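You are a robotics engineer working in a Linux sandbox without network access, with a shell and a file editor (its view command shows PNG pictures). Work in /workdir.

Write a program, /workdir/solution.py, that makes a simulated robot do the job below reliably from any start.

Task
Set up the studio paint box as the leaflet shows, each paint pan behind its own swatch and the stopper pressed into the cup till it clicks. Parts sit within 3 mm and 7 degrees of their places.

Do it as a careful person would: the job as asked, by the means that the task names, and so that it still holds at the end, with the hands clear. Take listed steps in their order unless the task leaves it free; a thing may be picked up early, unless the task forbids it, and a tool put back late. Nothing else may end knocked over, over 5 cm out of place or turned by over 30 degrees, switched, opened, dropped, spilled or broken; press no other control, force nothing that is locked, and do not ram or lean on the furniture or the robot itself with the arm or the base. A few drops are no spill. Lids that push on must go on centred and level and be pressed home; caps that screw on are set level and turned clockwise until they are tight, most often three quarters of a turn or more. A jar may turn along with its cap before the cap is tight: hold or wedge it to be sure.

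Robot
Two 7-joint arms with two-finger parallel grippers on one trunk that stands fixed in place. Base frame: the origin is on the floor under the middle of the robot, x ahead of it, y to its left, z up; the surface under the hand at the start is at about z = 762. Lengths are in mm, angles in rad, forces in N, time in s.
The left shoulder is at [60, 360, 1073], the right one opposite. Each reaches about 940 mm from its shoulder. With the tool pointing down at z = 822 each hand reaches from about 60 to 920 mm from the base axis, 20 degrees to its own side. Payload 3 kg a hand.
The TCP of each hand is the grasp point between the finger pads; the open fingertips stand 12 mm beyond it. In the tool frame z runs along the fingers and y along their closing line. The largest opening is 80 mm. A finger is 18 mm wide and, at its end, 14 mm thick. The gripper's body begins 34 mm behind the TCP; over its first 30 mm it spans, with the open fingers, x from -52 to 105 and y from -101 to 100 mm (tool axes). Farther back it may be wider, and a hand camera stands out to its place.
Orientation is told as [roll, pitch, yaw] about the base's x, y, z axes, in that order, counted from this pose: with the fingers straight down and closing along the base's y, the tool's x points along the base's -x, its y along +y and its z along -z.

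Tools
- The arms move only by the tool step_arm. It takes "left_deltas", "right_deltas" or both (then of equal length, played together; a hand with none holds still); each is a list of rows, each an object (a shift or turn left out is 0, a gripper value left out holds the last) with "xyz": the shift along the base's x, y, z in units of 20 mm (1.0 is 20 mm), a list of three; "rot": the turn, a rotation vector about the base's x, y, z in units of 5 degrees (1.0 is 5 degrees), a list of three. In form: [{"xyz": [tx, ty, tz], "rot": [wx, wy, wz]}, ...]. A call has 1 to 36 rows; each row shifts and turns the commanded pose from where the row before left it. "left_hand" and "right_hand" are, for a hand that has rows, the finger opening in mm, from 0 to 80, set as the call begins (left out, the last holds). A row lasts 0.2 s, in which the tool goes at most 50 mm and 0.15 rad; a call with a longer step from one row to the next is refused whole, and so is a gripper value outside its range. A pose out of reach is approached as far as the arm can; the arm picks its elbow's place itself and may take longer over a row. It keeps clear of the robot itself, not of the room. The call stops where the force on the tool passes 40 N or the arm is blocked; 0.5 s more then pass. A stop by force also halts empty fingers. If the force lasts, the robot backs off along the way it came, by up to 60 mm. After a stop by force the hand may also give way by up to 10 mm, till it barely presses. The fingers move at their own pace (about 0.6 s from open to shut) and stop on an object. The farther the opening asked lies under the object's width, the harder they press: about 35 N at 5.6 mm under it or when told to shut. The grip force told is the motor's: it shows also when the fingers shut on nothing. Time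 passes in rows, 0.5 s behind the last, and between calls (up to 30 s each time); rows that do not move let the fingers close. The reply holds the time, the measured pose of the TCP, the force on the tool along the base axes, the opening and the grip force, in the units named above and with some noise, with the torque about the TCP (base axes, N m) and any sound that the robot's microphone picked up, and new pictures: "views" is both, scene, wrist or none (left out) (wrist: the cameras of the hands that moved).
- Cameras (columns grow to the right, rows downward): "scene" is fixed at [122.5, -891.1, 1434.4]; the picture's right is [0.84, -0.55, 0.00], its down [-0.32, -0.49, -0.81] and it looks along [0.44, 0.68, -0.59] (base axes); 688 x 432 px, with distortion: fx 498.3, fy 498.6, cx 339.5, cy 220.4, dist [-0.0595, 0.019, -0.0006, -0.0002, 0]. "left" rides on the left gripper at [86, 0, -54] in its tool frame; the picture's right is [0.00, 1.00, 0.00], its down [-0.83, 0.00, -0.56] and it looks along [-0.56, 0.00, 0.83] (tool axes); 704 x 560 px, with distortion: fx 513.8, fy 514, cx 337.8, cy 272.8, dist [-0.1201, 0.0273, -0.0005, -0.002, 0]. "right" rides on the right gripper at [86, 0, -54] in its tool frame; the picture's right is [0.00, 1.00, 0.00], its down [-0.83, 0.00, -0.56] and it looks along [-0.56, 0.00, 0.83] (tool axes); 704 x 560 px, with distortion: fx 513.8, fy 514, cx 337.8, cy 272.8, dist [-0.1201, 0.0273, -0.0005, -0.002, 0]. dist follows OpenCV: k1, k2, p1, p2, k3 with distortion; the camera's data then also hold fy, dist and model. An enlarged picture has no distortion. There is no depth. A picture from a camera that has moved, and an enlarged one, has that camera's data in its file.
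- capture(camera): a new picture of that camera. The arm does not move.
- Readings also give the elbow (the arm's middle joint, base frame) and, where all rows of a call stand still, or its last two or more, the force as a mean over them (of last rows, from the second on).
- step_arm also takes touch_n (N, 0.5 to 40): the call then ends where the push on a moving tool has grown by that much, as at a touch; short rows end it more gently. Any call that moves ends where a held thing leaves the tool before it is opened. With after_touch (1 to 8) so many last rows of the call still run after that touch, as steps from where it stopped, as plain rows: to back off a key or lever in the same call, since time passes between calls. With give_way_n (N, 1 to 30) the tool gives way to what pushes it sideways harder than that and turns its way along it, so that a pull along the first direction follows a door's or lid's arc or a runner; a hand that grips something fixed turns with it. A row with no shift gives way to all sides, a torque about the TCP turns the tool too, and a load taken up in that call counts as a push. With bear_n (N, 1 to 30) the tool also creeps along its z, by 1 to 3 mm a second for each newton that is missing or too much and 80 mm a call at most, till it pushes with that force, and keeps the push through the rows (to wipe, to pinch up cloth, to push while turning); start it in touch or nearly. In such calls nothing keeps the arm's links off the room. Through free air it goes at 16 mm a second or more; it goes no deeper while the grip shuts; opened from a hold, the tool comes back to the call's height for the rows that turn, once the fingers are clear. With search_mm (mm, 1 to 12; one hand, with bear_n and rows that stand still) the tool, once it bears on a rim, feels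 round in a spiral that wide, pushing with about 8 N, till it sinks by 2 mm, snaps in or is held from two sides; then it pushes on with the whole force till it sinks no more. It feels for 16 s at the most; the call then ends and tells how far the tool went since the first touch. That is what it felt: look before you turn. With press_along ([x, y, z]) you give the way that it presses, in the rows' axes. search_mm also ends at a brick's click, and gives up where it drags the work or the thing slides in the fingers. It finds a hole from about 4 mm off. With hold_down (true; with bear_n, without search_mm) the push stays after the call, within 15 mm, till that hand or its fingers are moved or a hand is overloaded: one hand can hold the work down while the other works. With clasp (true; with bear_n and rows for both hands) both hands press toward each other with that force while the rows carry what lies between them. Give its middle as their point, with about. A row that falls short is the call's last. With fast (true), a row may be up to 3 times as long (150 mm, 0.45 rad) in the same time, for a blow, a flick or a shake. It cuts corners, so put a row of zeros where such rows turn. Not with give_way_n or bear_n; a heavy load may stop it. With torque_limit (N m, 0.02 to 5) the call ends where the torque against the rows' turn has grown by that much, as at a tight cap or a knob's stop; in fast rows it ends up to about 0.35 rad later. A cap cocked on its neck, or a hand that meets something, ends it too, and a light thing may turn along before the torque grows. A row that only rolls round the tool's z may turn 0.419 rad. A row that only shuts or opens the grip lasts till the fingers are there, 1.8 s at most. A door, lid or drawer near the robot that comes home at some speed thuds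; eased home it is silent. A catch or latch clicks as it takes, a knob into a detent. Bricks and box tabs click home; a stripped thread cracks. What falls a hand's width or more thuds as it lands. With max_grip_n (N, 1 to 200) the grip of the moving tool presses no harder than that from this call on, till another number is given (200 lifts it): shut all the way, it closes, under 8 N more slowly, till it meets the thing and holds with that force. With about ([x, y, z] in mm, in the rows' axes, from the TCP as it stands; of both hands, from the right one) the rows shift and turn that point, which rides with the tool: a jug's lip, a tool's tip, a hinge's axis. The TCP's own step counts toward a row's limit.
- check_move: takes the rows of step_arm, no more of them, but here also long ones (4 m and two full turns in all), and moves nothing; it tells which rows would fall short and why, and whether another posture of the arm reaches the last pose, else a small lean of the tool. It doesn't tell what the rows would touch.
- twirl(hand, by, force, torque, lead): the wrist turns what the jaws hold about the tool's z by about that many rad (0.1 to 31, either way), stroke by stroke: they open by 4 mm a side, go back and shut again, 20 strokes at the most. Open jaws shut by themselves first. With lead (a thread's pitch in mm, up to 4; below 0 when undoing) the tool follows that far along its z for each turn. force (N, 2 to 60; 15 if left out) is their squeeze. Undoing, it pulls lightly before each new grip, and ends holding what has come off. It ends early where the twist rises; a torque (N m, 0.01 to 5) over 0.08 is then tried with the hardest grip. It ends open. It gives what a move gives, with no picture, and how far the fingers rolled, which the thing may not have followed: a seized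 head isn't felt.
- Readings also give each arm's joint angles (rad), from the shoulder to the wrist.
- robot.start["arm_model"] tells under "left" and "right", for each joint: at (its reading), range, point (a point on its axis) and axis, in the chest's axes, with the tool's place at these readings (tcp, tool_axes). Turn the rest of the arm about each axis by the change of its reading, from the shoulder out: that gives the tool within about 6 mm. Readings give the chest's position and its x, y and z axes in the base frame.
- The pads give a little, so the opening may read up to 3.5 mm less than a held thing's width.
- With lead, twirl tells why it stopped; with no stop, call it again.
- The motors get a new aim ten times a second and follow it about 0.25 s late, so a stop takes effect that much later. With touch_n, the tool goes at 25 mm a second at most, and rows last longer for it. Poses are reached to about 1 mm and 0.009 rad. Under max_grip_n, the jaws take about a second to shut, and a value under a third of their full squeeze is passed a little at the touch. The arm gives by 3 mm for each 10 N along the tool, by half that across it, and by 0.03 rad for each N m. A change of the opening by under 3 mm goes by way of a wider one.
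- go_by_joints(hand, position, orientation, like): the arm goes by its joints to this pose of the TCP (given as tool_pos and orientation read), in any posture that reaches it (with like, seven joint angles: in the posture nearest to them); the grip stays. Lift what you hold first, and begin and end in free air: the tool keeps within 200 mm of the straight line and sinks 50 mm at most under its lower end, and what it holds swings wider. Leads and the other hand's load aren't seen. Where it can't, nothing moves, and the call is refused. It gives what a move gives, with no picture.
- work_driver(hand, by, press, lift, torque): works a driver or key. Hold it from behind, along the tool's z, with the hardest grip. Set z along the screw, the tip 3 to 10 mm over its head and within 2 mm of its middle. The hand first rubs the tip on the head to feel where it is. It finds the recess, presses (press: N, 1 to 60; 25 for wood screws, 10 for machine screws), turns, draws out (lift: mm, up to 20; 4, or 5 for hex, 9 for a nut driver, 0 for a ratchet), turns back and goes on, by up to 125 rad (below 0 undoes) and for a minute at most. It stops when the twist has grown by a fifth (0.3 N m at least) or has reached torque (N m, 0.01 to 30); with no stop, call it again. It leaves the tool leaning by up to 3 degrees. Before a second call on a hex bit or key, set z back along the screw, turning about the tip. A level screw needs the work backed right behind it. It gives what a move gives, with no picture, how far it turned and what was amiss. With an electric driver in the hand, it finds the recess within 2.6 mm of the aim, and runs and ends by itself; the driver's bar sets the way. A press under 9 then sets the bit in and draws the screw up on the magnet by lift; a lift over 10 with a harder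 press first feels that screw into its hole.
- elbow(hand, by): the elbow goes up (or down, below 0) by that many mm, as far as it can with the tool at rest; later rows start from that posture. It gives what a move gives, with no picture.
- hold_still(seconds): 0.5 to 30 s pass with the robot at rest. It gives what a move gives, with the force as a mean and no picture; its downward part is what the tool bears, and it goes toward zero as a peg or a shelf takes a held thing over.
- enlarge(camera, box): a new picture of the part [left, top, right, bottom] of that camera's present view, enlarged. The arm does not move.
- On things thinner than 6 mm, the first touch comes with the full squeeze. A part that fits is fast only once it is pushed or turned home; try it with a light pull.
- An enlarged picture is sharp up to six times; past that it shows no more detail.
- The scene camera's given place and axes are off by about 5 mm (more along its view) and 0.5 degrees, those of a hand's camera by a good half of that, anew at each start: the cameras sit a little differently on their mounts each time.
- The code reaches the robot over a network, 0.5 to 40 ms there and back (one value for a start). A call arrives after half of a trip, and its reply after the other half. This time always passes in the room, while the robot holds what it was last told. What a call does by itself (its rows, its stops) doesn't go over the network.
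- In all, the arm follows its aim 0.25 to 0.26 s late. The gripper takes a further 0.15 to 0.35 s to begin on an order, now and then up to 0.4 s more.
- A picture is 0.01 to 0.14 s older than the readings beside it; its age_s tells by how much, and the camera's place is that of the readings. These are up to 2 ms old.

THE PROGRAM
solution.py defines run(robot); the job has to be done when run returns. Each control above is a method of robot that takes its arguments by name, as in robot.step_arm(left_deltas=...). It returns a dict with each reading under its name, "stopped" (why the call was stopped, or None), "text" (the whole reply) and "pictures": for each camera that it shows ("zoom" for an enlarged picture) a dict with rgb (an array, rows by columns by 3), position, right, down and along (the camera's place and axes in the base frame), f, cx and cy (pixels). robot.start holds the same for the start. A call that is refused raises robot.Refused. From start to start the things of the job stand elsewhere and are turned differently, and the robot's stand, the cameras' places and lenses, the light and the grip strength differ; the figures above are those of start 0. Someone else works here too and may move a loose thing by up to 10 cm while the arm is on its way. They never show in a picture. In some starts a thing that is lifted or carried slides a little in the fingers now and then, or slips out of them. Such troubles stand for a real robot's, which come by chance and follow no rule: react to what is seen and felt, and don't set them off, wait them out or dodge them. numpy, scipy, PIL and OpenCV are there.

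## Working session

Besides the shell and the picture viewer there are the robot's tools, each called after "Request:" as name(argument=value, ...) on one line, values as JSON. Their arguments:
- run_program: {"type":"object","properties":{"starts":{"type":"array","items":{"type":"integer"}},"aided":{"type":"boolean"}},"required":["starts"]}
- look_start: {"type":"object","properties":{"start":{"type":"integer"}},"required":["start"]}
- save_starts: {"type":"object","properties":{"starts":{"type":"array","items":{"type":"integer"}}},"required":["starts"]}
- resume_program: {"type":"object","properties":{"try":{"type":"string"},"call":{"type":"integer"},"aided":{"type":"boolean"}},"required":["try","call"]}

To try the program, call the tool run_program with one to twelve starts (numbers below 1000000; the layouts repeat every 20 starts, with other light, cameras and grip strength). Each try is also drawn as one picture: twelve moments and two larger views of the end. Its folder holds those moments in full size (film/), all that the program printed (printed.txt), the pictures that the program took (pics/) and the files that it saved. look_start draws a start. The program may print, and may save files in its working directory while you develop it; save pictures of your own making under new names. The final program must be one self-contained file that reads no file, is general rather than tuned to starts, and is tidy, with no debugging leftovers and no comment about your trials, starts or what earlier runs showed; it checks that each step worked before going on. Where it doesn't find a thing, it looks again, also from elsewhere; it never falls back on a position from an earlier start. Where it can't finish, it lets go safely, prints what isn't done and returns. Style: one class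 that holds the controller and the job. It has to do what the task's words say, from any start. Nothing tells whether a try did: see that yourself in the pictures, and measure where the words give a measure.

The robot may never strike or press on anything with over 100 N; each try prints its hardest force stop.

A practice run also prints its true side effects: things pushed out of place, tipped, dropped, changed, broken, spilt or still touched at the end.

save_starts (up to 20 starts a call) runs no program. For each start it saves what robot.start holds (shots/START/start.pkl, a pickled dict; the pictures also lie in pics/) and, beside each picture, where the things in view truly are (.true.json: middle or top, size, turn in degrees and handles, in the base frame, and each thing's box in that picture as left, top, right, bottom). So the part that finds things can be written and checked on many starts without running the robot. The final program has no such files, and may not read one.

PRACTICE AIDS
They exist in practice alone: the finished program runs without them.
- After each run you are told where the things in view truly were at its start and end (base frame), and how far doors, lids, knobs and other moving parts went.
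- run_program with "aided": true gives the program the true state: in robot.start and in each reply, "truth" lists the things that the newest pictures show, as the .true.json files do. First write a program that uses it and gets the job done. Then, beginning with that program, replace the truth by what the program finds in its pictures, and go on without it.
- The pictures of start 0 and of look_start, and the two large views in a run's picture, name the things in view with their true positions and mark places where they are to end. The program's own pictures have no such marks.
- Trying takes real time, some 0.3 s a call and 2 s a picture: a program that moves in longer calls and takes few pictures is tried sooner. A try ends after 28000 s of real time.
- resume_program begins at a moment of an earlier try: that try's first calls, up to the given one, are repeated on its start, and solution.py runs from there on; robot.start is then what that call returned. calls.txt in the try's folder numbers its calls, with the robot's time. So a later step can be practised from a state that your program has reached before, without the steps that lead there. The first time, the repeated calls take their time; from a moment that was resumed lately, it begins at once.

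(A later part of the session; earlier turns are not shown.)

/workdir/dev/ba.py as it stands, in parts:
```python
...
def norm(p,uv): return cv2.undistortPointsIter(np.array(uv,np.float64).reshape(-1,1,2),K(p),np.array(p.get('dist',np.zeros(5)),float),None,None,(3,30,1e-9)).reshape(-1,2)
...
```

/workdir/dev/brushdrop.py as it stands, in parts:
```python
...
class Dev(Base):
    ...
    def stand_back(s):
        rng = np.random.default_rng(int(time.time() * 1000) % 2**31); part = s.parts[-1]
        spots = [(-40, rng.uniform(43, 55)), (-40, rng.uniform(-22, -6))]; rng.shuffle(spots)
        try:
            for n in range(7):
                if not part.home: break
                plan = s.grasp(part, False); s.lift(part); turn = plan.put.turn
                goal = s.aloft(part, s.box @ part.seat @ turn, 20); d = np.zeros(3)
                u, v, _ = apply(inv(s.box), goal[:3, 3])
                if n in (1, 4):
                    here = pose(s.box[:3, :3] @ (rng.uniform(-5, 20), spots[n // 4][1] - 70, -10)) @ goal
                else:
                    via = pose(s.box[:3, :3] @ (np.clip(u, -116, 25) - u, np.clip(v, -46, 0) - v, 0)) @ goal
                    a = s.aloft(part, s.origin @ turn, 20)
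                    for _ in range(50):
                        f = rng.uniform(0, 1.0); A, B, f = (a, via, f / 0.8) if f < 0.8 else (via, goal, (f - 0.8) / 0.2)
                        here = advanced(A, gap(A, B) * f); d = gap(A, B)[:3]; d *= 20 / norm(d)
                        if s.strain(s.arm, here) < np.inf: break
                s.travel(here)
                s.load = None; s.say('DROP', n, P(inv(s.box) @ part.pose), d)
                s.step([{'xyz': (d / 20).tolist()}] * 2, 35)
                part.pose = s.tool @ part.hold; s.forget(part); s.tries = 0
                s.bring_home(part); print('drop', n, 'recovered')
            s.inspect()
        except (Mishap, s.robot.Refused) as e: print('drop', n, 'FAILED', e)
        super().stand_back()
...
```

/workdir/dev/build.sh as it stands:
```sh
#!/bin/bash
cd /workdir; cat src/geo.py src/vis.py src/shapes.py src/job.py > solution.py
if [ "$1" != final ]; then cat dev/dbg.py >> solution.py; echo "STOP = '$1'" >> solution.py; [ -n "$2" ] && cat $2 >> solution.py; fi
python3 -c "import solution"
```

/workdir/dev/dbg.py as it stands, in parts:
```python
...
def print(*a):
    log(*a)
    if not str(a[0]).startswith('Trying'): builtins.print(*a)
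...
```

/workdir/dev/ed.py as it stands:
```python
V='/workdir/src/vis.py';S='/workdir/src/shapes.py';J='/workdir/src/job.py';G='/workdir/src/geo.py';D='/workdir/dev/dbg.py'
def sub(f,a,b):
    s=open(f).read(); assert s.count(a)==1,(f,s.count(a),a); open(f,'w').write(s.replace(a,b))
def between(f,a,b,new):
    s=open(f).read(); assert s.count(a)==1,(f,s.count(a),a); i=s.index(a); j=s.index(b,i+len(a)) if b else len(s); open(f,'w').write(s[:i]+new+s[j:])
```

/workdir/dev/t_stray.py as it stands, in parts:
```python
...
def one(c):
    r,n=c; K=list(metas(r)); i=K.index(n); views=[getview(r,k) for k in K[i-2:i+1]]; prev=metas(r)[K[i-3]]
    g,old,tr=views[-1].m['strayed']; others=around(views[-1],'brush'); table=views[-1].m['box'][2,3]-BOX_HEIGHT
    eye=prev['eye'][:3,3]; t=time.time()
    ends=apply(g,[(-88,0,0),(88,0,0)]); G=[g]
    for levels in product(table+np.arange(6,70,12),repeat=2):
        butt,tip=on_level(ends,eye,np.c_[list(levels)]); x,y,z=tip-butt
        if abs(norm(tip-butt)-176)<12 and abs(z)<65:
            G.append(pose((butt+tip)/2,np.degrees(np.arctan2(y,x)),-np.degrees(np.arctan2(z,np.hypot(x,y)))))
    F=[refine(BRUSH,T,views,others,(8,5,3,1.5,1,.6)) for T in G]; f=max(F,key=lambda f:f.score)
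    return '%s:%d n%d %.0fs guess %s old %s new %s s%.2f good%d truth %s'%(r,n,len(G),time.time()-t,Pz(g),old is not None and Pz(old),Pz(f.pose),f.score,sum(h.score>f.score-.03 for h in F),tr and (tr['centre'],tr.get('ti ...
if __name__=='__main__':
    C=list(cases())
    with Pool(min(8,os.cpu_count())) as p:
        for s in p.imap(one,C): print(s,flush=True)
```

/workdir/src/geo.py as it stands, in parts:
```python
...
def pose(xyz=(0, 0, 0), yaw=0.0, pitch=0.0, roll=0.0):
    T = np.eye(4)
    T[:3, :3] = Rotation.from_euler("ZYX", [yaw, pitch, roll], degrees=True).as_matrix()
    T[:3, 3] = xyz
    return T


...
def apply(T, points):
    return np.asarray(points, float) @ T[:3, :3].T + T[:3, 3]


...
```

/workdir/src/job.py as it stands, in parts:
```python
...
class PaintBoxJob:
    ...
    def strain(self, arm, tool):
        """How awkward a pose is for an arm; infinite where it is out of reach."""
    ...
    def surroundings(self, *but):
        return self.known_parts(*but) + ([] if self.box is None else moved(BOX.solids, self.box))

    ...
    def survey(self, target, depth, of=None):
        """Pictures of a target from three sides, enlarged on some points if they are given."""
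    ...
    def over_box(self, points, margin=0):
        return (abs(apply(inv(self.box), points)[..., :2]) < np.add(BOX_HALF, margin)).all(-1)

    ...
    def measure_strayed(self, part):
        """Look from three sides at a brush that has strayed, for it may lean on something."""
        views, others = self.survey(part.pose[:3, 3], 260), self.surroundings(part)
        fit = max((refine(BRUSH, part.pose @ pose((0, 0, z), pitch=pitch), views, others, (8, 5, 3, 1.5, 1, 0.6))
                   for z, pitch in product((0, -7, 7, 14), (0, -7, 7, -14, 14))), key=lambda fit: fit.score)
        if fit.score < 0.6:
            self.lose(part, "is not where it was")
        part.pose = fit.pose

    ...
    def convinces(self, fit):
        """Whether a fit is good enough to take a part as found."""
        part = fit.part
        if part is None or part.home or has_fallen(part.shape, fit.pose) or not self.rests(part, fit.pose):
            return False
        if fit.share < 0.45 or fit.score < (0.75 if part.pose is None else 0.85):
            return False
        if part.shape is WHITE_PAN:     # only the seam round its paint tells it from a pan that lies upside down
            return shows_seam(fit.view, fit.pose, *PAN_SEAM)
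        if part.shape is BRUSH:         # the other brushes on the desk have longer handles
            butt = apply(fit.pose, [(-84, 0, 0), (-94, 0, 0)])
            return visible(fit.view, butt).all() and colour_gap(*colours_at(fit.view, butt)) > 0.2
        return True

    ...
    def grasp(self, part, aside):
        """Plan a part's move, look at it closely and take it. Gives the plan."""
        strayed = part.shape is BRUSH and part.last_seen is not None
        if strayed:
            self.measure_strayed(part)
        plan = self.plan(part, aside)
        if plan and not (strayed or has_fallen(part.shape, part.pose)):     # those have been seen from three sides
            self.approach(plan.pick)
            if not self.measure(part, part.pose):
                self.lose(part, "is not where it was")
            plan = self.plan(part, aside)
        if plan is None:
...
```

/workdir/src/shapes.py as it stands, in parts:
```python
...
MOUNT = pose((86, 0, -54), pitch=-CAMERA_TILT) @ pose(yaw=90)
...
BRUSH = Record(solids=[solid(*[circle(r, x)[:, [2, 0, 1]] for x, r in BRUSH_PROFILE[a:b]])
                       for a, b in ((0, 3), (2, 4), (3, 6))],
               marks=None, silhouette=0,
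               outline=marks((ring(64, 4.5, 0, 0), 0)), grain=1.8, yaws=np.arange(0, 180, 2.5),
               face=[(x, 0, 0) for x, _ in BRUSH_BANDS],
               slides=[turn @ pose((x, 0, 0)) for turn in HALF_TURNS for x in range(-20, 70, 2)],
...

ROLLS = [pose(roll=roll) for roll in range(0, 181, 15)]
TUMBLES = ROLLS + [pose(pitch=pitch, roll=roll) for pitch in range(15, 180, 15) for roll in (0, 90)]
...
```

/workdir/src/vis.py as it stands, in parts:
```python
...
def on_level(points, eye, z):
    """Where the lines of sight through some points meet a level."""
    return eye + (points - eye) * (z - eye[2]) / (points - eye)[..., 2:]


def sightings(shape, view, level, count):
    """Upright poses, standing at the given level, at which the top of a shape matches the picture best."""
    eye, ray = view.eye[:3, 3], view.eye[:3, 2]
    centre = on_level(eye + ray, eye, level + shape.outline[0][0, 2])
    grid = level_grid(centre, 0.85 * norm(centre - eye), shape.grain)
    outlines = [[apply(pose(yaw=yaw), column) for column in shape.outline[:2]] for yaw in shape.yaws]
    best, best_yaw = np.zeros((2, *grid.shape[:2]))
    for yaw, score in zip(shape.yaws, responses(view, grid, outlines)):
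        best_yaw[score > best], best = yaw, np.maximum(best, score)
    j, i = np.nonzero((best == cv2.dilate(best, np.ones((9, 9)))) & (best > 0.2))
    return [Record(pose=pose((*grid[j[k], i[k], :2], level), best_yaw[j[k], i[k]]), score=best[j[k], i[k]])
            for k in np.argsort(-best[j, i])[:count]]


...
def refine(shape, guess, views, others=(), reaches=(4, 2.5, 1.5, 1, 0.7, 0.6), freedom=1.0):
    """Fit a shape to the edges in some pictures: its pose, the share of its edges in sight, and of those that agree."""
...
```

```bash
cd /workdir/dev; cat > e53.py <<'E'
from ed import *
sub(V,'''def sightings(shape, view, level, count):''','''def look_alikes(T, length, eye, levels):
    """Poses of a rod, with its ends at some levels, that look from an eye as it does at T."""
    rods, ends = [T], apply(T, [(-length / 2, 0, 0), (length / 2, 0, 0)])
    for pair in product(levels, repeat=2):
        a, b = on_level(ends, eye, np.reshape(pair, (2, 1)))
        x, y, z = b - a
        if abs(norm(b - a) - length) < 12:
            rods.append(pose((a + b) / 2, *np.degrees([np.arctan2(y, x), np.arctan2(-z, np.hypot(x, y))])))
    return rods


def sightings(shape, view, level, count):''')
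between(J,'''        views, others = self.survey(part.pose[:3, 3], 260)''','''        if fit.score < 0.6:''','''        guesses = look_alikes(part.pose, 176, (self.tool @ MOUNT)[:3, 3], self.table + np.arange(6, 70, 12))
        views, others = self.survey(part.pose[:3, 3], 260), self.surroundings(part)
        fit = max((refine(BRUSH, guess, views, others, (8, 5, 3, 1.5, 1, 0.6)) for guess in guesses),
                  key=lambda fit: fit.score * (fit.share > 0.4))
''')
sub(J,'''        if fit.share < 0.45 or fit.score < (0.75 if part.pose is None else 0.85):
''','''        may_lean = has_strayed(part) and self.over_box(fit.pose[:3, 3], 70)
        if fit.share < 0.45 or fit.score < (0.75 if part.pose is None else 0.85) - 0.1 * may_lean:
''')
sub(J,'''        strayed = part.shape is BRUSH and part.last_seen is not None
''','''        strayed = has_strayed(part)
''')
sub(S,'''ROLLS = [''','''def has_strayed(part):
    return part.shape is BRUSH and part.last_seen is not None


ROLLS = [''')
E
python e53.py; python - <<'E'
import re
s=open('t_stray.py').read()
i=s.index("    ends=apply"); j=s.index("if __name__")
s=s[:i]+'''    G=look_alikes(g,176,eye,table+np.arange(6,70,12))
    F=[refine(BRUSH,T,views,others,(8,5,3,1.5,1,.6)) for T in G]; f=max(F,key=lambda f:f.score*(f.share>.4))
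    e=norm(f.pose[:3,3]-tr['centre']) if tr else -1
    return '%s:%d e%.1f s%.2f v%.2f'%(r,n,e,f.score,f.share)+(' BAD' if e>2.5 else '')
'''+s[j:].replace("print(s,flush=True)","print(s[3:],end=' | ',flush=True)")
open('t_stray.py','w').write(s)
E
OMP_NUM_THREADS=1 timeout 570 python t_stray.py > out/stray.txt; tr '|' '\n' < out/stray.txt | wc -l; tr '|' '\n' < out/stray.txt | grep BAD; tr '|' '\n' < out/stray.txt | sort -t v -k2 | head -8
```

```text
133
 
 205:570 e0.4 s0.92 v0.61 
 203:657 e0.8 s0.78 v0.65 
 200:626 e1.2 s0.83 v0.68 
 217:726 e0.4 s0.90 v0.68 
 200:458 e0.8 s0.77 v0.69 
 206:678 e0.7 s0.91 v0.69 
 203:434 e0.4 s0.79 v0.70 
```

```bash
cd /workdir; python - <<'E'
s=open('dev/brushdrop.py').read()
s=s.replace("for n in range(7):","for n in range(5):").replace("if n in (1, 4):","if False:")
s=s.replace("if s.strain(s.arm, here) < np.inf: break","if s.strain(s.arm, here) < np.inf and (115 < abs(apply(inv(s.box), (here @ part.hold)[:3, 3])[0]) < 200 or _ > 40): break")
open('dev/brushlean.py','w').write(s)
E
bash dev/build.sh none dev/brushlean.py; rm -f log.txt
```

```text
(no output)
```

Request:
run_program(starts=[221,234,223,228,237,225], aided=true)

```text
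start 221: the program ran to its end; ended at 939 s after 638 calls; force stops 0; side effects: none; picture: runs/019_start221/film.png
truly, at the start (base frame, mm): studio paint box middle [619.0, -246.0, 781.0], turned -90.0 degrees; yellow paint pan middle [540.0, -501.0, 778.0], turned 133.0 degrees; orange paint pan middle [559.0, 16.0, 778.0], turned -92.0 degrees; red paint pan middle [625.0, -38.0, 778.0], turned -90.0 degrees; pink paint pan middle [559.0, 124.0, 778.0], turned -95.0 degrees; purple paint pan middle [548.0, -598.0, 778.0], turned 9.0 degrees; blue paint pan middle [625.0, 70.0, 778.0], turned -93.0 degrees; teal paint pan middle [559.0, -38.0, 778.0], turned -85.0 degrees; green paint pan middle [559.0, -550.0, 778.0], turned -91.0 degrees; beige paint pan middle [625.0, 16.0, 778.0], turned -86.0 degrees; brown paint pan middle [559.0, -442.0, 778.0], turned -94.0 degrees; black paint pan middle [559.0, 70.0, 778.0], turned -88.0 degrees; white paint pan middle [622.0, 141.0, 778.0], turned -77.0 degrees; mixing dish middle [662.0, -447.0, 779.0], turned 57.0 degrees; water cup middle [652.0, -533.0, 789.0], turned -90.0 degrees; studio paintbrush middle [685.0, 40.0, 782.0], turned 180.0 degrees
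truly, at the end (base frame, mm): studio paint box middle [619.0, -246.0, 781.0], turned -90.0 degrees; yellow paint pan middle [636.0, -130.0, 787.0], turned 90.0 degrees; orange paint pan middle [637.0, -161.0, 787.0], turned -90.0 degrees; red paint pan middle [637.0, -192.0, 787.0], turned -90.0 degrees; pink paint pan middle [637.0, -223.0, 787.0], turned -90.0 degrees; purple paint pan middle [638.0, -254.0, 787.0], turned -90.0 degrees; blue paint pan middle [637.0, -285.0, 787.0], turned -90.0 degrees; teal paint pan middle [573.0, -130.0, 787.0], turned -90.0 degrees; green paint pan middle [573.0, -161.0, 787.0], turned -90.0 degrees; beige paint pan middle [574.0, -192.0, 787.0], turned -90.0 degrees; brown paint pan middle [573.0, -223.0, 787.0], turned -90.0 degrees; black paint pan middle [574.0, -255.0, 787.0], turned -90.0 degrees; white paint pan middle [573.0, -286.0, 787.0], turned -90.0 degrees; mixing dish middle [569.0, -344.0, 787.0], turned 90.0 degrees; water cup middle [638.0, -344.0, 797.0], turned -74.0 degrees; studio paintbrush middle [688.0, -206.0, 799.0], turned -179.0 degrees
drop 0 recovered
drop 1 recovered
drop 2 recovered
drop 3 recovered
drop 4 recovered
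The paint box is set up.

start 234: the program ran to its end; ended at 606 s after 360 calls; force stops 0; side effects: none; picture: runs/019_start234/film.png
truly, at the start (base frame, mm): studio paint box middle [712.0, -202.0, 781.0], turned -92.0 degrees; yellow paint pan middle [659.0, -446.0, 778.0], turned -87.0 degrees; orange paint pan middle [659.0, 66.0, 778.0], turned -92.0 degrees; red paint pan middle [725.0, 12.0, 778.0], turned -90.0 degrees; pink paint pan middle [659.0, 174.0, 778.0], turned -95.0 degrees; purple paint pan middle [675.0, -554.0, 778.0], turned -1.0 degrees; blue paint pan middle [725.0, 120.0, 778.0], turned -93.0 degrees; teal paint pan middle [659.0, 12.0, 778.0], turned -85.0 degrees; green paint pan middle [659.0, -500.0, 778.0], turned -91.0 degrees; beige paint pan middle [725.0, 66.0, 778.0], turned -86.0 degrees; brown paint pan middle [659.0, -392.0, 778.0], turned -94.0 degrees; black paint pan middle [659.0, 120.0, 778.0], turned -88.0 degrees; white paint pan middle [725.0, 174.0, 778.0], turned -89.0 degrees; mixing dish middle [840.0, -556.0, 775.0], turned -22.0 degrees; water cup middle [752.0, -483.0, 789.0], turned -90.0 degrees; studio paintbrush middle [785.0, 90.0, 782.0], turned -180.0 degrees
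truly, at the end (base frame, mm): studio paint box middle [712.0, -202.0, 781.0], turned -92.0 degrees; yellow paint pan middle [735.0, -86.0, 787.0], turned -93.0 degrees; orange paint pan middle [734.0, -117.0, 787.0], turned -92.0 degrees; red paint pan middle [732.0, -148.0, 787.0], turned -93.0 degrees; pink paint pan middle [731.0, -179.0, 787.0], turned -92.0 degrees; purple paint pan middle [730.0, -210.0, 787.0], turned 88.0 degrees; blue paint pan middle [729.0, -242.0, 787.0], turned -92.0 degrees; teal paint pan middle [671.0, -84.0, 787.0], turned -92.0 degrees; green paint pan middle [670.0, -116.0, 787.0], turned -92.0 degrees; beige paint pan middle [669.0, -146.0, 787.0], turned -92.0 degrees; brown paint pan middle [667.0, -177.0, 787.0], turned -92.0 degrees; black paint pan middle [667.0, -208.0, 787.0], turned -93.0 degrees; white paint pan middle [665.0, -239.0, 787.0], turned -92.0 degrees; mixing dish middle [840.0, -556.0, 775.0], turned -22.0 degrees; studio paintbrush middle [785.0, 90.0, 782.0], turned -180.0 degrees; paint box leaflet middle [922.0, -280.0, 895.0], turned -90.0 degrees
Cannot go on: the dish cannot be put in its place
Traceback (most recent call last):
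  File "solution.py", line 1566, in run
    try: job.run()
         ~~~~~~~^^
  File "solution.py", line 623, in run
    self.stand_back()
    ~~~~~~~~~~~~~~~^^
  File "solution.py", line 1609, in stand_back
    s.inspect()
    ~~~~~~~~~^^
  File "solution.py", line 1445, in inspect
    self.forget(part)
    ~~~~~~~~~~~^^^^^^
  File "solution.py", line 1142, in forget
    part.last_seen, part.pose, part.home = part.pose[:3, 3], None, False
                                           ~~~~~~~~~^^^^^^^
TypeError: 'NoneType' object is not subscriptable

start 223: the program ran to its end; ended at 888 s after 588 calls; force stops 0; side effects: none; picture: runs/019_start223/film.png
truly, at the start (base frame, mm): studio paint box middle [635.0, -189.0, 781.0], turned -90.0 degrees; yellow paint pan middle [609.0, -446.0, 778.0], turned -87.0 degrees; orange paint pan middle [609.0, 66.0, 778.0], turned -92.0 degrees; red paint pan middle [675.0, 12.0, 778.0], turned -90.0 degrees; pink paint pan middle [609.0, 174.0, 778.0], turned -95.0 degrees; purple paint pan middle [627.0, -548.0, 778.0], turned -127.0 degrees; blue paint pan middle [675.0, 120.0, 778.0], turned -93.0 degrees; teal paint pan middle [609.0, 12.0, 778.0], turned -85.0 degrees; green paint pan middle [609.0, -500.0, 778.0], turned -91.0 degrees; beige paint pan middle [675.0, 66.0, 778.0], turned -86.0 degrees; brown paint pan middle [609.0, -392.0, 778.0], turned -94.0 degrees; black paint pan middle [609.0, 120.0, 778.0], turned -88.0 degrees; white paint pan middle [675.0, 174.0, 778.0], turned -89.0 degrees; mixing dish middle [843.0, -559.0, 771.0], turned -94.0 degrees; water cup middle [702.0, -483.0, 789.0], turned -90.0 degrees; studio paintbrush middle [735.0, 90.0, 782.0], turned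 -180.0 degrees
truly, at the end (base frame, mm): studio paint box middle [635.0, -189.0, 781.0], turned -90.0 degrees; yellow paint pan middle [652.0, -72.0, 786.0], turned -90.0 degrees; orange paint pan middle [653.0, -103.0, 786.0], turned -90.0 degrees; red paint pan middle [652.0, -135.0, 786.0], turned -90.0 degrees; pink paint pan middle [652.0, -165.0, 786.0], turned -90.0 degrees; purple paint pan middle [653.0, -196.0, 786.0], turned -90.0 degrees; blue paint pan middle [653.0, -227.0, 786.0], turned -90.0 degrees; teal paint pan middle [588.0, -73.0, 785.0], turned -89.0 degrees; green paint pan middle [589.0, -104.0, 785.0], turned -90.0 degrees; beige paint pan middle [589.0, -134.0, 785.0], turned -90.0 degrees; brown paint pan middle [589.0, -166.0, 785.0], turned -90.0 degrees; black paint pan middle [589.0, -197.0, 785.0], turned -90.0 degrees; white paint pan middle [589.0, -228.0, 785.0], turned -89.0 degrees; mixing dish middle [585.0, -287.0, 785.0], turned -90.0 degrees; water cup middle [653.0, -287.0, 797.0], turned -75.0 degrees; studio paintbrush middle [705.0, -148.0, 799.0], turned -180.0 degrees
drop 0 recovered
drop 1 recovered
drop 2 recovered
drop 3 recovered
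drop 4 recovered
The paint box is set up.

start 228: the program ran to its end; ended at 937 s after 658 calls; force stops 0; side effects: none; picture: runs/019_start228/film.png
truly, at the start (base frame, mm): studio paint box middle [663.0, -235.0, 781.0], turned -92.0 degrees; yellow paint pan middle [611.0, -481.0, 778.0], turned -86.0 degrees; orange paint pan middle [609.0, 16.0, 778.0], turned -92.0 degrees; red paint pan middle [675.0, -38.0, 778.0], turned -90.0 degrees; pink paint pan middle [609.0, 124.0, 778.0], turned -95.0 degrees; purple paint pan middle [612.0, -589.0, 778.0], turned -94.0 degrees; blue paint pan middle [691.0, 71.0, 778.0], turned -45.0 degrees; teal paint pan middle [609.0, -38.0, 778.0], turned -85.0 degrees; green paint pan middle [602.0, -541.0, 778.0], turned -63.0 degrees; beige paint pan middle [675.0, 16.0, 778.0], turned -86.0 degrees; brown paint pan middle [611.0, -427.0, 778.0], turned -93.0 degrees; black paint pan middle [609.0, 70.0, 778.0], turned -88.0 degrees; white paint pan middle [675.0, 124.0, 778.0], turned -89.0 degrees; mixing dish middle [704.0, -439.0, 779.0], turned -89.0 degrees; water cup middle [704.0, -517.0, 789.0], turned -89.0 degrees; studio paintbrush middle [735.0, 40.0, 782.0], turned 180.0 degrees
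truly, at the end (base frame, mm): studio paint box middle [663.0, -235.0, 781.0], turned -92.0 degrees; yellow paint pan middle [684.0, -120.0, 787.0], turned -92.0 degrees; orange paint pan middle [684.0, -150.0, 787.0], turned -92.0 degrees; red paint pan middle [683.0, -181.0, 787.0], turned -91.0 degrees; pink paint pan middle [681.0, -212.0, 787.0], turned -92.0 degrees; purple paint pan middle [681.0, -243.0, 787.0], turned -91.0 degrees; blue paint pan middle [679.0, -274.0, 787.0], turned -92.0 degrees; teal paint pan middle [620.0, -117.0, 787.0], turned -92.0 degrees; green paint pan middle [619.0, -148.0, 787.0], turned 88.0 degrees; beige paint pan middle [618.0, -179.0, 787.0], turned -92.0 degrees; brown paint pan middle [618.0, -210.0, 787.0], turned -92.0 degrees; black paint pan middle [617.0, -242.0, 787.0], turned -91.0 degrees; white paint pan middle [616.0, -273.0, 787.0], turned -92.0 degrees; mixing dish middle [610.0, -332.0, 787.0], turned -91.0 degrees; water cup middle [678.0, -334.0, 797.0], turned -76.0 degrees; studio paintbrush middle [734.0, -195.0, 798.0], turned 178.0 degrees
drop 0 recovered
drop 1 recovered
drop 2 recovered
drop 3 recovered
drop 4 recovered
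Not done: brush

start 237: the program ran to its end; ended at 1041 s after 711 calls; force stops 0; side effects: none; picture: runs/019_start237/film.png
truly, at the start (base frame, mm): studio paint box middle [627.0, -197.0, 781.0], turned -91.0 degrees; yellow paint pan middle [609.0, -446.0, 778.0], turned -87.0 degrees; orange paint pan middle [609.0, 84.0, 778.0], turned -92.0 degrees; red paint pan middle [674.0, 30.0, 778.0], turned -90.0 degrees; pink paint pan middle [609.0, 192.0, 778.0], turned -95.0 degrees; purple paint pan middle [626.0, -564.0, 778.0], turned -130.0 degrees; blue paint pan middle [675.0, 138.0, 778.0], turned -93.0 degrees; teal paint pan middle [608.0, 30.0, 778.0], turned -85.0 degrees; green paint pan middle [609.0, -500.0, 778.0], turned -91.0 degrees; beige paint pan middle [675.0, 84.0, 778.0], turned -86.0 degrees; brown paint pan middle [609.0, -392.0, 778.0], turned -94.0 degrees; black paint pan middle [609.0, 138.0, 778.0], turned -88.0 degrees; white paint pan middle [675.0, 192.0, 778.0], turned -89.0 degrees; mixing dish middle [719.0, -431.0, 779.0], turned -3.0 degrees; water cup middle [720.0, -495.0, 789.0], turned 1.0 degrees; studio paintbrush middle [735.0, 108.0, 782.0], turned 180.0 degrees
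truly, at the end (base frame, mm): studio paint box middle [627.0, -197.0, 781.0], turned -91.0 degrees; yellow paint pan middle [646.0, -82.0, 786.0], turned -91.0 degrees; orange paint pan middle [645.0, -112.0, 786.0], turned -90.0 degrees; red paint pan middle [645.0, -144.0, 786.0], turned -90.0 degrees; pink paint pan middle [645.0, -175.0, 786.0], turned -91.0 degrees; purple paint pan middle [645.0, -205.0, 786.0], turned -91.0 degrees; blue paint pan middle [644.0, -236.0, 786.0], turned -90.0 degrees; teal paint pan middle [582.0, -81.0, 785.0], turned -90.0 degrees; green paint pan middle [582.0, -112.0, 785.0], turned -90.0 degrees; beige paint pan middle [581.0, -142.0, 785.0], turned -90.0 degrees; brown paint pan middle [581.0, -174.0, 785.0], turned -90.0 degrees; black paint pan middle [580.0, -204.0, 785.0], turned -91.0 degrees; white paint pan middle [581.0, -236.0, 785.0], turned -91.0 degrees; mixing dish middle [576.0, -295.0, 785.0], turned 89.0 degrees; water cup middle [644.0, -296.0, 797.0], turned 16.0 degrees; studio paintbrush middle [696.0, -157.0, 799.0], turned 179.0 degrees
drop 0 recovered
drop 1 recovered
drop 2 recovered
drop 3 recovered
drop 4 recovered
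The paint box is set up.

start 225: the program ran to its end; ended at 1207 s after 813 calls; force stops 0; side effects: none; picture: runs/019_start225/film.png
truly, at the start (base frame, mm): studio paint box middle [751.0, -186.0, 781.0], turned -91.0 degrees; yellow paint pan middle [709.0, -446.0, 778.0], turned -87.0 degrees; orange paint pan middle [709.0, 66.0, 778.0], turned -92.0 degrees; red paint pan middle [775.0, 12.0, 778.0], turned -90.0 degrees; pink paint pan middle [709.0, 174.0, 778.0], turned -95.0 degrees; purple paint pan middle [709.0, -554.0, 778.0], turned -95.0 degrees; blue paint pan middle [775.0, 120.0, 778.0], turned -93.0 degrees; teal paint pan middle [709.0, 12.0, 778.0], turned -85.0 degrees; green paint pan middle [709.0, -500.0, 778.0], turned -91.0 degrees; beige paint pan middle [775.0, 66.0, 778.0], turned -86.0 degrees; brown paint pan middle [709.0, -392.0, 778.0], turned -94.0 degrees; black paint pan middle [709.0, 120.0, 778.0], turned -88.0 degrees; white paint pan middle [775.0, 174.0, 778.0], turned -89.0 degrees; mixing dish middle [807.0, -380.0, 779.0], turned -37.0 degrees; water cup middle [802.0, -483.0, 789.0], turned -90.0 degrees; studio paintbrush middle [835.0, 90.0, 782.0], turned 180.0 degrees
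truly, at the end (base frame, mm): studio paint box middle [750.0, -186.0, 782.0], turned -91.0 degrees; yellow paint pan middle [770.0, -71.0, 787.0], turned -91.0 degrees; orange paint pan middle [770.0, -101.0, 787.0], turned -91.0 degrees; red paint pan middle [769.0, -133.0, 787.0], turned -91.0 degrees; pink paint pan middle [768.0, -163.0, 787.0], turned -91.0 degrees; purple paint pan middle [768.0, -194.0, 787.0], turned -91.0 degrees; blue paint pan middle [768.0, -225.0, 787.0], turned -91.0 degrees; teal paint pan middle [706.0, -69.0, 786.0], turned -91.0 degrees; green paint pan middle [706.0, -100.0, 786.0], turned -91.0 degrees; beige paint pan middle [706.0, -131.0, 786.0], turned -91.0 degrees; brown paint pan middle [705.0, -162.0, 786.0], turned -91.0 degrees; black paint pan middle [704.0, -193.0, 786.0], turned -91.0 degrees; white paint pan middle [703.0, -224.0, 786.0], turned -91.0 degrees; mixing dish middle [699.0, -282.0, 787.0], turned 89.0 degrees; water cup middle [766.0, -284.0, 797.0], turned -76.0 degrees; studio paintbrush middle [821.0, -147.0, 799.0], turned 179.0 degrees
drop 0 recovered
drop 1 recovered
drop 2 recovered
drop 3 recovered
drop 4 recovered
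The paint box is set up.
```

```bash
cd /workdir; grep -n "dish" runs/019_start234/log.txt | sed -E 's/ t[0-9]+ r[0-9]+\]/]/; s/ +/ /g' | cut -c1-200 | head -70; tail -24 runs/019_start228/log.txt | grep -i -E "brush|lowered" | cut -c1-200
```

```text
31:[47] missing ['yellow pan', 'purple pan', 'green pan', 'brown pan', 'dish', 'cup', 'stopper']
38:[56] see DISH dish (838.8 -555.6 765.9 y157.9 t6.2) s0.58/0.93 v1.00 [ 3.2 -1.8 -6.1] [(0.05, 'dish')]
181:[321] == dish right [-0.36, 0.61, 0.58, 1.94, -0.49, 0.74, -1.02]
182:[321] plan dish None 1.5s
183:[321] plan dish None 1.4s
184:[321] plan dish None 1.1s
185:[321] plan dish None 1.2s
186:[321] plan dish None 1.4s
187:Trying again: the dish cannot be gripped where it lies
189:[324] see DISH dish (838.9 -555.8 765.4 y157.8 t6.2) s0.59/0.92 v1.00 [ 3.4 -1.3 -6.6] [(0.04, 'dish')]
191:[324] plan dish None 1.4s
192:[324] plan dish None 1.2s
193:[324] plan dish None 1.3s
194:[324] plan dish None 1.2s
195:[324] plan dish None 1.1s
196:Trying again: the dish cannot be gripped where it lies
198:[327] see DISH dish (839.0 -555.6 765.4 y157.8 t6.2) s0.60/0.93 v1.00 [ 4.6 -1.1 -6.6] [(0.05, 'dish')]
200:[327] plan dish None 1.3s
201:[327] plan dish None 1.1s
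202:[327] plan dish None 0.9s
203:[327] plan dish None 0.8s
204:[327] plan dish None 0.9s
205:Trying again: the dish cannot be gripped where it lies
207:[330] see DISH dish (839.1 -555.9 765.5 y157.8 t6.3) s0.58/0.95 v1.00 [ 3.9 -1.9 -6.5] [(0.04, 'dish')]
209:[330] plan dish None 1.3s
210:[330] plan dish None 1.2s
211:[330] plan dish None 1.0s
212:[330] plan dish None 1.0s
213:[330] plan dish None 1.0s
214:Trying again: the dish cannot be gripped where it lies
216:[333] see DISH dish (839.1 -555.8 765.4 y157.8 t6.2) s0.58/0.94 v1.00 [ 4.4 -0.8 -6.6] [(0.04, 'dish')]
218:[333] plan dish None 1.3s
219:[333] plan dish None 1.2s
220:[333] plan dish None 1.1s
221:[333] plan dish None 0.9s
222:[333] plan dish None 0.8s
223:Trying again: the dish cannot be gripped where it lies
225:[336] see DISH dish (839.1 -555.9 765.3 y157.8 t6.2) s0.57/0.93 v1.00 [ 3.6 -1.1 -6.7] [(0.05, 'dish')]
227:[336] plan dish None 1.3s
228:[336] plan dish None 1.3s
229:[336] plan dish None 1.3s
230:[336] plan dish None 1.1s
231:[336] plan dish None 1.0s
232:Trying again: the dish cannot be gripped where it lies
234:[339] see DISH dish (839.0 -555.7 765.4 y157.8 t6.2) s0.60/0.92 v1.00 [ 4. -1.6 -6.7] [(0.04, 'dish')]
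236:[339] plan dish None 1.4s
237:[339] plan dish None 1.2s
238:[339] plan dish None 1.2s
239:[339] plan dish None 1.0s
240:[339] plan dish None 0.8s
241:Trying again: the dish cannot be gripped where it lies
243:[342] see DISH dish (839.1 -555.6 765.2 y157.9 t6.2) s0.59/0.92 v1.00 [ 4.4 -1.7 -6.8] [(0.04, 'dish')]
245:[342] plan dish None 1.3s
246:[342] plan dish None 1.3s
247:[342] plan dish None 1.3s
248:[342] plan dish None 1.3s
249:[342] plan dish None 1.1s
250:Trying again: the dish cannot be gripped where it lies
252:[345] see DISH dish (839.2 -555.7 765.4 y157.8 t6.2) s0.58/0.92 v1.00 [ 3.8 -0.9 -6.6] [(0.04, 'dish')]
254:[345] plan dish None 1.4s
255:[345] plan dish None 1.3s
256:[345] plan dish None 1.3s
257:[345] plan dish None 1.3s
258:[345] plan dish None 1.5s
259:Trying again: the dish cannot be gripped where it lies
261:[348] see DISH dish (838.9 -556.0 765.4 y157.8 t6.2) s0.58/0.94 v1.00 [ 5.3 -2.3 -6.6] [(0.05, 'dish')]
263:[348] plan dish None 2.4s
264:[348] plan dish None 2.4s
265:[348] plan dish None 1.9s
266:[348] plan dish None 1.1s
Not done: brush
```

View /workdir/runs/019_start234/film.png

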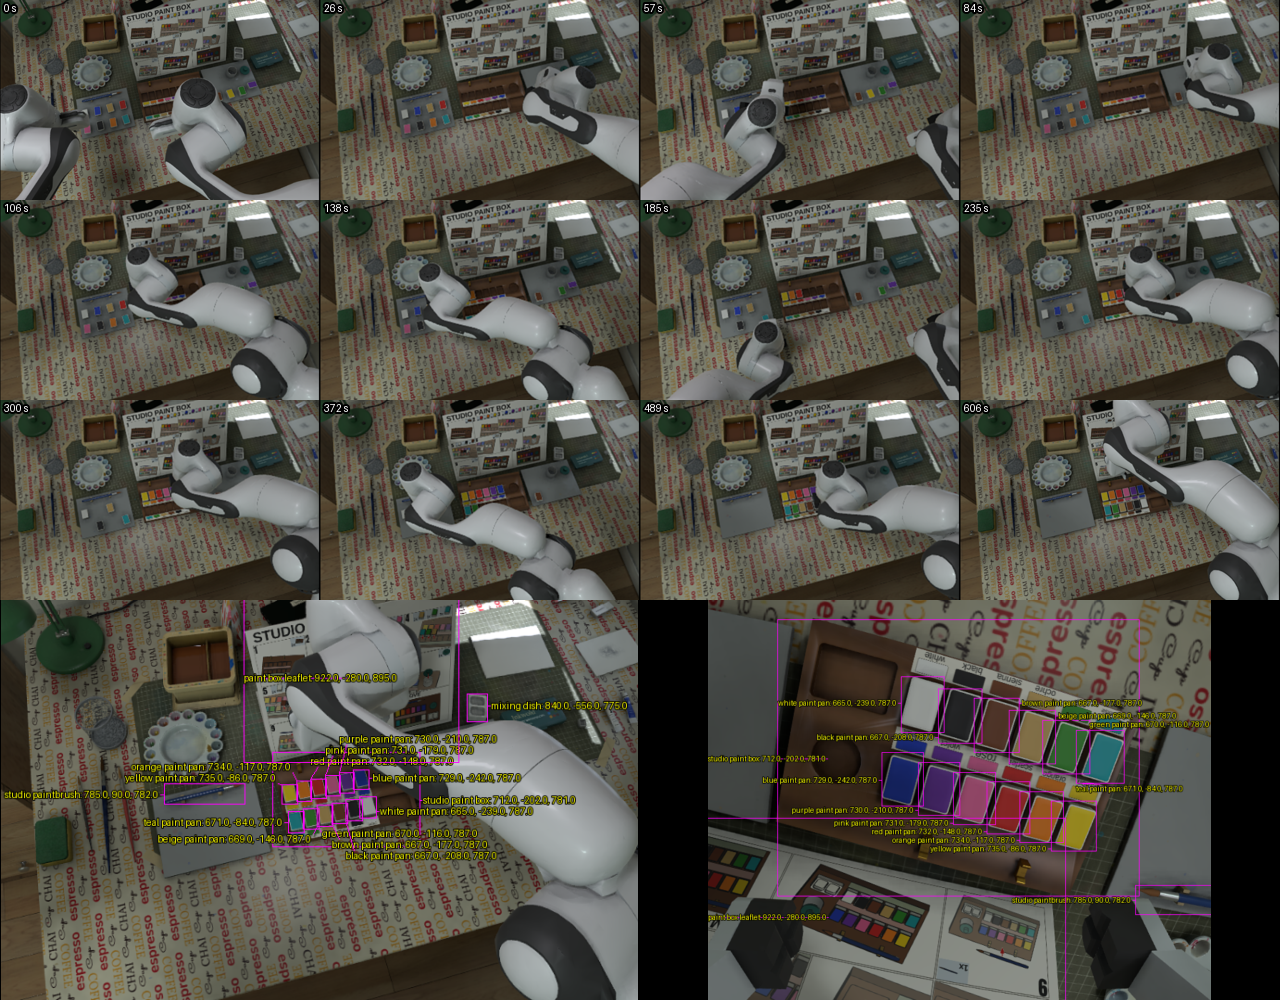

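```bash
cd /workdir; ls -d runs/*start*{14,34,54,74,94} 2>/dev/null | tr '\n' ' '; echo; for d in $(ls -d runs/*start*{14,34,54,74,94} 2>/dev/null); do [ -f $d/log.txt ] && { echo $d; grep -E "leaflet|plan dish" $d/log.txt | head -4 | sed -E 's/ t[0-9]+ r[0-9]+\]/]/; s/ +/ /g' | cut -c1-200; }; done; cat dev/dbg.py | head -120
```

```text
runs/008_start14 runs/009_start14 runs/010_start114 runs/012_start134 runs/015_start5014 runs/017_start194 runs/018_start214 runs/019_start234 
runs/009_start14
[5] leaflet fit (825.4 -282.7 759.4 y-90.1 t0.3) s0.83 v0.81 n1 moved [-3.1 0.3 1.9]
[955] plan dish right w42 open 54/54 cost 48.3 pick (817.3 -546.8 791.5 y-20.7 t24.7) put (542.4 -410.2 783.4 y27.8 t30.7) RELAY t0 1.2s
[957] plan dish right w42 open 54/54 cost 48.3 pick (817.7 -547.4 790.8 y-20.8 t24.5) put (542.4 -410.2 783.4 y27.8 t30.7) RELAY t0 1.3s
[969] plan dish right w42 open 54/54 cost 0.6 pick (564.4 -397.5 781.3 y29.0 t0.0) put (658.3 -298.5 799.4 y87.8 t0.2) 0.6s
runs/010_start114
[5] leaflet fit (820.8 -283.1 763.6 y-90.2 t0.2) s0.83 v0.78 n1 moved [-4.7 0.1 1.5]
[579] plan dish right w42 open 54/54 cost 48.3 pick (817.5 -547.5 791.6 y-20.8 t24.7) put (542.1 -409.7 783.2 y27.7 t30.7) RELAY t0 1.5s
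[581] plan dish right w42 open 54/54 cost 48.2 pick (817.6 -547.4 791.6 y-20.8 t24.5) put (542.1 -409.7 783.2 y27.7 t30.7) RELAY t0 0.9s
[592] plan dish right w42 open 54/54 cost 0.6 pick (565.5 -396.0 781.7 y28.7 t0.0) put (658.4 -298.2 799.8 y87.7 t0.1) 0.3s
runs/012_start134
[5] leaflet fit (824.6 -280.1 758.6 y-90.1 t0.2) s0.84 v0.81 n1 moved [-6.3 -4.2 2.3]
[331] plan dish right w42 open 54/54 cost 48.3 pick (817.7 -546.7 791.1 y-20.9 t24.6) put (541.8 -408.4 783.4 y27.5 t30.7) RELAY t0 0.9s
[333] plan dish right w42 open 54/54 cost 48.2 pick (818.0 -547.1 791.9 y-20.9 t24.3) put (541.8 -408.4 783.4 y27.5 t30.7) RELAY t0 1.3s
[345] plan dish right w42 open 54/54 cost 0.6 pick (562.7 -395.3 782.0 y27.3 t0.0) put (658.4 -297.1 800.3 y87.5 t0.1) 0.4s
runs/017_start194
[5] leaflet fit (817.0 -279.9 762.6 y-89.7 t0.1) s0.83 v0.74 n1 moved [-1. -4.6 -0.2]
[325] plan dish right w42 open 54/54 cost 48.3 pick (817.6 -547.0 791.0 y-20.9 t24.6) put (541.5 -408.8 783.9 y27.5 t30.7) RELAY t0 1.6s
[327] plan dish right w42 open 54/54 cost 48.2 pick (818.3 -547.0 791.2 y-21.0 t24.3) put (541.5 -408.8 783.9 y27.5 t30.7) RELAY t0 1.3s
[340] plan dish right w42 open 54/54 cost 0.6 pick (563.9 -395.9 781.8 y27.3 t0.0) put (658.0 -297.5 800.0 y87.5 t0.0) 0.4s
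runs/018_start214
[5] leaflet fit (818.0 -283.7 759.0 y-90.2 t0.1) s0.82 v0.75 n1 moved [-0.5 -4. -0.8]
[341] plan dish right w42 open 54/54 cost 48.3 pick (817.1 -546.4 790.9 y-20.7 t24.5) put (543.3 -409.9 783.8 y27.9 t30.7) RELAY t0 1.2s
[343] plan dish right w42 open 54/54 cost 48.3 pick (817.9 -547.7 791.1 y-20.7 t24.4) put (543.3 -409.9 783.8 y27.9 t30.7) RELAY t0 1.1s
[354] plan dish right w42 open 54/54 cost 0.6 pick (567.0 -396.7 781.2 y27.8 t0.0) put (659.3 -298.1 799.7 y87.9 t0.2) 0.5s
runs/019_start234
[5] leaflet fit (817.5 -284.6 761.8 y-90.9 t0.2) s0.76 v0.77 n1 moved [-0.8 -1.7 -1.8]
[321] plan dish None 1.5s
[321] plan dish None 1.4s
[321] plan dish None 1.1s


# ================= development wrapper =================
import time, pickle, traceback, builtins
np.set_printoptions(suppress=True, linewidth=200, precision=1)
LOG = open('log.txt', 'w', buffering=1)
def log(*a): builtins.print(*a, file=LOG)
def print(*a):
    log(*a)
    if not str(a[0]).startswith('Trying'): builtins.print(*a)
_refine = refine
NAMES = {id(v): k for k, v in dict(BOX=BOX, LEAFLET=LEAFLET, PAN=PAN, WHITE_PAN=WHITE_PAN, DISH=DISH, CUP=CUP, STOPPER=STOPPER, BRUSH=BRUSH).items()}
NAMES.update({id(s.tumbled): NAMES[id(s)] + '.tumbled' for s in SHAPES if s.tumbled})
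def P(T): return '(%.1f %.1f %.1f y%.1f t%.1f)' % (*T[:3, 3], heading(T), angle(T[:3, 2], (0, 0, 1)))
def refine(shape, guess, views, *a, **k):
    f = _refine(shape, guess, views, *a, **k); view = views[-1]
    if hasattr(view, 'log'): view.log.append((NAMES[id(shape)], guess, f.pose, f.score, f.share))
    return f
class Counter:
    def __init__(s, robot): s._r = robot; s.n = 0; s.truth = []; s.start = robot.start; s.Refused = robot.Refused
    def __getattr__(s, k):
        f = getattr(s._r, k)
        def g(**kw):
            s.n += 1
            r = f(**kw)
            if r.get('truth'): s.truth = r['truth']
            return r
        return g
class Dev(PaintBoxJob):
    def __init__(s, robot):
        s.ul = []; s.views = []; s.t0 = time.time(); super().__init__(Counter(robot))
    def say(s, *a): log('[%d t%.0f r%.0f]' % (s.robot.n, s.reply['time'], time.time() - s.t0), *a)
    def step(s, rows, opening=None, **o):
        try: return super().step(rows, opening, **o)
        finally:
            r = s.reply; extra = r.get('heard') or ''
            if (r['stopped'] and 'as much as was asked' not in r['stopped']) or extra or 'bear_n' in o:
                s.say('   step:', (r['stopped'] or '')[:70], extra, P(s.tool @ DOWN), r[s.arm.name + '_contact_force'], s.opening)
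    def picture(s, of=None):
        v = super().picture(of); v.log = []; s.last = v
        v.meta = dict(n=s.robot.n, arm=s.arm.name, zoom=of is not None, eye=v.eye, mounted=v.mounted, tool=s.tool, opening=s.opening, log=v.log, box=s.box, drift=s.arm.drift, white=s.arm.white,
                      parts={p.name: p.pose for p in s.parts}, tints=dict(s.arm.tints), leaflet=s.leaflet, table=s.table, best=[])
        s.views.append(v.meta)
        return v
    def best(s):
        l = max(s.last.log, key=lambda l: l[3], default=None)
        return 'none' if l is None else 'fit %s s%.2f v%.2f n%d moved %s' % (P(l[2]), l[3], l[4], len(s.last.log), gap(l[1], l[2])[:3])
    def see_box(s, v):
        b = s.box; ok = super().see_box(v); s.say('  box', s.arm.name, ok, s.best()); return ok
    def find_leaflet(s):
        try: super().find_leaflet()
        finally: s.say('leaflet', s.best())
    def calibrate(s):
        super().calibrate(); s.say('calibrated', s.arm.name, s.arm.fix[:3, 3].round(2).tolist(), gap(pose(), s.arm.fix)[3:] * 1e3, P(s.box), 'white', s.arm.white)
    def unlikeness(s, part, colours, brightness=0.3):
        u = super().unlikeness(part, colours, brightness); s.ul.append((round(float(np.mean(u)), 2), part.name.split()[0])); return u
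    def recognise(s, shape, guess, others):
        s.ul = []; f = super().recognise(shape, guess, others); v = s.last
        s.say('  see', NAMES[id(shape)], f.part and f.part.name, P(f.pose), 's%.2f/%.2f v%.2f' % (v.log[0][3], v.log[1][3], v.log[0][4]), gap(guess, f.pose)[:3], sorted(s.ul)[:2]); return f
    def fit_tumbled(s, part, views, centre, span, rise, *a):
        view = views[-1]; t = time.process_time()
        k = len(view.log); f = super().fit_tumbled(part, views, centre, span, rise, *a)
        view.meta['best'].append((part.name, [v.meta['n'] for v in views], centre, span, rise, a, f and f.pose, s.truth(part)))
        s.say('  tumbled', part.name, 'pics', *[v.meta['n'] for v in views], centre[:2], span, f and '%s s%.2f m%.2f v%.2f' % (P(f.pose), f.score, f.merit, f.share), 'top %.2f' % max([l[3] for l in view.log[k:]], default=0), s.true(part, f), '%.0fs' % (time.process_time() - t)); return f
    def truth(s, part):
        things = s.robot.truth['things'] if isinstance(s.robot.truth, dict) else s.robot.truth
        t = [t for t in things if part.name.split()[0] in t['name'] and ('pan' in t['name']) == ('pan' in part.name) and not (part.name == 'cup' and 'stopper' in t['name'])]
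        return t[0] if t else None
    def joints(s): return np.round(s.reply[s.arm.name + '_joint angles'], 2).tolist()
    def park(s):
        j = s.joints(); c = s.contorted(); super().park()
        if c: s.say('  UNWIND', s.arm.name, j, s.joints(), s.reply['stopped'], P(s.tool @ DOWN))
    def true(s, part, f):
        t = s.truth(part)
        if not t: return ''
        return 'TRUE %s t%s %s' % (t['centre'], t.get('tilt'), '' if f is None else apply(f.pose, part.shape.tumbled.middle) - t['centre'])
    def measure_in_fingers(s, part):
        h = part.hold
        try: super().measure_in_fingers(part)
        finally: s.say('  in fingers', s.best(), 'slid', apply(part.hold @ inv(h), (0, 0, 8)) - (0, 0, 8), np.degrees(gap(h, part.hold)[3:]), 'w', s.opening)
    def scan(s, view):
        s.say('scan', s.arm.name, P(s.tool @ DOWN)); super().scan(view); s.say('  missing', [p.name for p in s.parts if p.pose is None])
    def plan(s, part, *a, **k):
        t = time.time(); p = super().plan(part, *a, **k)
        s.say('  plan', part.name, None if p is None else '%s w%d open %d/%d cost %.1f pick %s put %s %s' % (p.pick.arm.name, p.pick.grip.width, p.pick.opening, p.put.opening, p.cost, P(p.pick.tool @ DOWN), P(p.put.tool @ DOWN), 'RELAY t%.0f' % tilt(p.spot) if p.spot is not None else ''), '%.1fs' % (time.time() - t)); return p
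    def set_fingers(s, opening):
        f = s.reply[s.arm.name + '_contact_force']; super().set_fingers(opening)
        if opening == 0: s.say('  shut', s.opening, P(s.tool @ DOWN), f[2], s.reply[s.arm.name + '_contact_force'][2], s.arm.name, s.joints())
    def lower(s, part, T):
        r = super().lower(part, T); s.say('  lowered', part.name, 'short %.1f' % r, gap(T, part.pose)[:2], s.reply['stopped'] is not None, s.reply[s.arm.name + '_contact_force']); return r
    def let_go(s, opening):
        if tilt(s.tool @ DOWN) > 20: s.say('  let go', P(s.load.pose), P(s.tool @ DOWN), s.reply[s.arm.name + '_joint angles'])
        super().let_go(opening)
    def settle(s, goal, within):
        n = s.robot.n
        try: super().settle(goal, within)
        finally:
            e = gap(s.tool, goal)
            if s.robot.n - n > 3: s.say('  settle', s.robot.n - n, e[:3], np.degrees(e[3:]))
    def sits_right(s, part):
        ok = super().sits_right(part); s.say('  SEAT', part.name, ok, apply(inv(s.box), part.pose[:3, 3]) - part.seat[:3, 3]); return ok
    def bring_home(s, part):
        s.say('==', part.name, s.arm.name, s.joints())
        if STOP == part.name: raise Mishap('dev stop')
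        super().bring_home(part)
def run(robot):
    job = Dev(robot)
    try: job.run()
    except Exception: print(traceback.format_exc())
    job.say('end'); pickle.dump(job.views, open('views.pkl', 'wb'))
```

```bash
cd /workdir; tail -32 runs/019_start228/log.txt | sed -E 's/ t[0-9]+ r[0-9]+\]/]/; s/ +/ /g' | cut -c1-170 | head -20; ls dev/*.py | tr '\n' ' '
```

```text
[643] see BRUSH brush (735.0 -194.6 797.4 y-91.6 t0.1) s1.00/1.00 v0.86 [ 1. 2.3 -1.1] [(0.16, 'brush')]
[643] SEAT brush False [-2.3 0.9 -1.1]
[644] see STOPPER stopper (678.8 -333.6 807.4 y-91.5 t0.1) s0.94/0.94 v0.56 [ 0.4 -0.2 -1.2] [(0.07, 'stopper')]
[644] SEAT stopper True [ 0.2 0.5 -1.2]
[645] see DISH dish (610.4 -331.5 777.8 y-91.4 t0.1) s0.95/0.95 v0.91 [ 0. 0.2 -0.4] [(0.07, 'dish')]
[645] SEAT dish True [-0.2 0. -0.4]
[646] see WHITE_PAN white pan (616.3 -272.3 779.5 y-1.7 t0.1) s1.00/1.00 v0.83 [0.4 0.5 1.3] [(0.04, 'white'), (0.43, 'beige')]
[646] SEAT white pan True [-0.5 0.4 1.3]
[647] see PAN black pan (616.8 -241.8 777.7 y-1.3 t0.1) s1.00/1.00 v1.00 [ 0.1 0. -0.4] [(0.12, 'black'), (0.76, 'brown')]
[647] SEAT black pan True [-0. 0.1 -0.4]
[648] see PAN brown pan (618.1 -210.1 777.7 y-1.6 t0.1) s0.97/1.00 v0.80 [ 0.6 0.7 -0.4] [(0.09, 'brown'), (0.33, 'beige')]
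[648] SEAT brown pan True [-0.7 0.6 -0.4]
[649] see PAN beige pan (618.2 -179.1 778.3 y-1.9 t0.1) s1.00/1.00 v0.81 [-0.2 0.8 0.2] [(0.02, 'beige'), (0.38, 'yellow')]
[649] SEAT beige pan True [-0.7 -0.2 0.2]
[650] see PAN green pan (618.9 -148.1 778.2 y-1.6 t0.1) s1.00/1.00 v0.80 [-0.3 0.7 0.1] [(0.09, 'green'), (0.53, 'beige')]
[650] SEAT green pan True [-0.7 -0.3 0.1]
[651] see PAN teal pan (620.3 -117.1 778.3 y-1.7 t0.1) s0.99/1.00 v0.81 [0.3 0.7 0.2] [(0.09, 'teal'), (0.59, 'green')]
[651] SEAT teal pan True [-0.7 0.3 0.2]
[652] see PAN blue pan (679.8 -273.7 777.8 y-1.7 t0.1) s1.00/1.00 v0.72 [-0.1 0.8 -0.3] [(0.04, 'blue'), (0.39, 'purple')]
[652] SEAT blue pan True [-0.8 -0.2 -0.3]
dev/ba.py dev/base.py dev/brushdrop.py dev/brushlean.py dev/dbg.py dev/drop.py dev/e1.py dev/e2.py dev/e3.py dev/e40.py dev/e41.py dev/e42.py dev/e43.py dev/e44.py dev/e45.py dev/e46.py dev/e47.py dev/e48.py dev/e49.py dev/e50.py dev/e51.py dev/e52.py dev/e53.py dev/ed.py dev/ends.py dev/geo.py dev/lib.py dev/sh.py dev/t1.py dev/t10.py dev/t11.py dev/t12.py dev/t13.py dev/t14.py dev/t15.py dev/t16.py dev/t17.py dev/t18.py dev/t19.py dev/t2.py dev/t20.py dev/t21.py dev/t22.py dev/t23.py dev/t24.py dev/t25.py dev/t3.py dev/t30.py dev/t31.py dev/t32.py dev/t33.py dev/t34.py dev/t35.py dev/t36.py dev/t37.py dev/t38.py dev/t39.py dev/t4.py dev/t40.py dev/t41.py dev/t42.py dev/t43.py dev/t5.py dev/t50.py dev/t51.py dev/t52.py dev/t53.py dev/t6.py dev/t7.py dev/t8.py dev/t9.py dev/t_stray.py dev/v.py dev/vis.py 
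```

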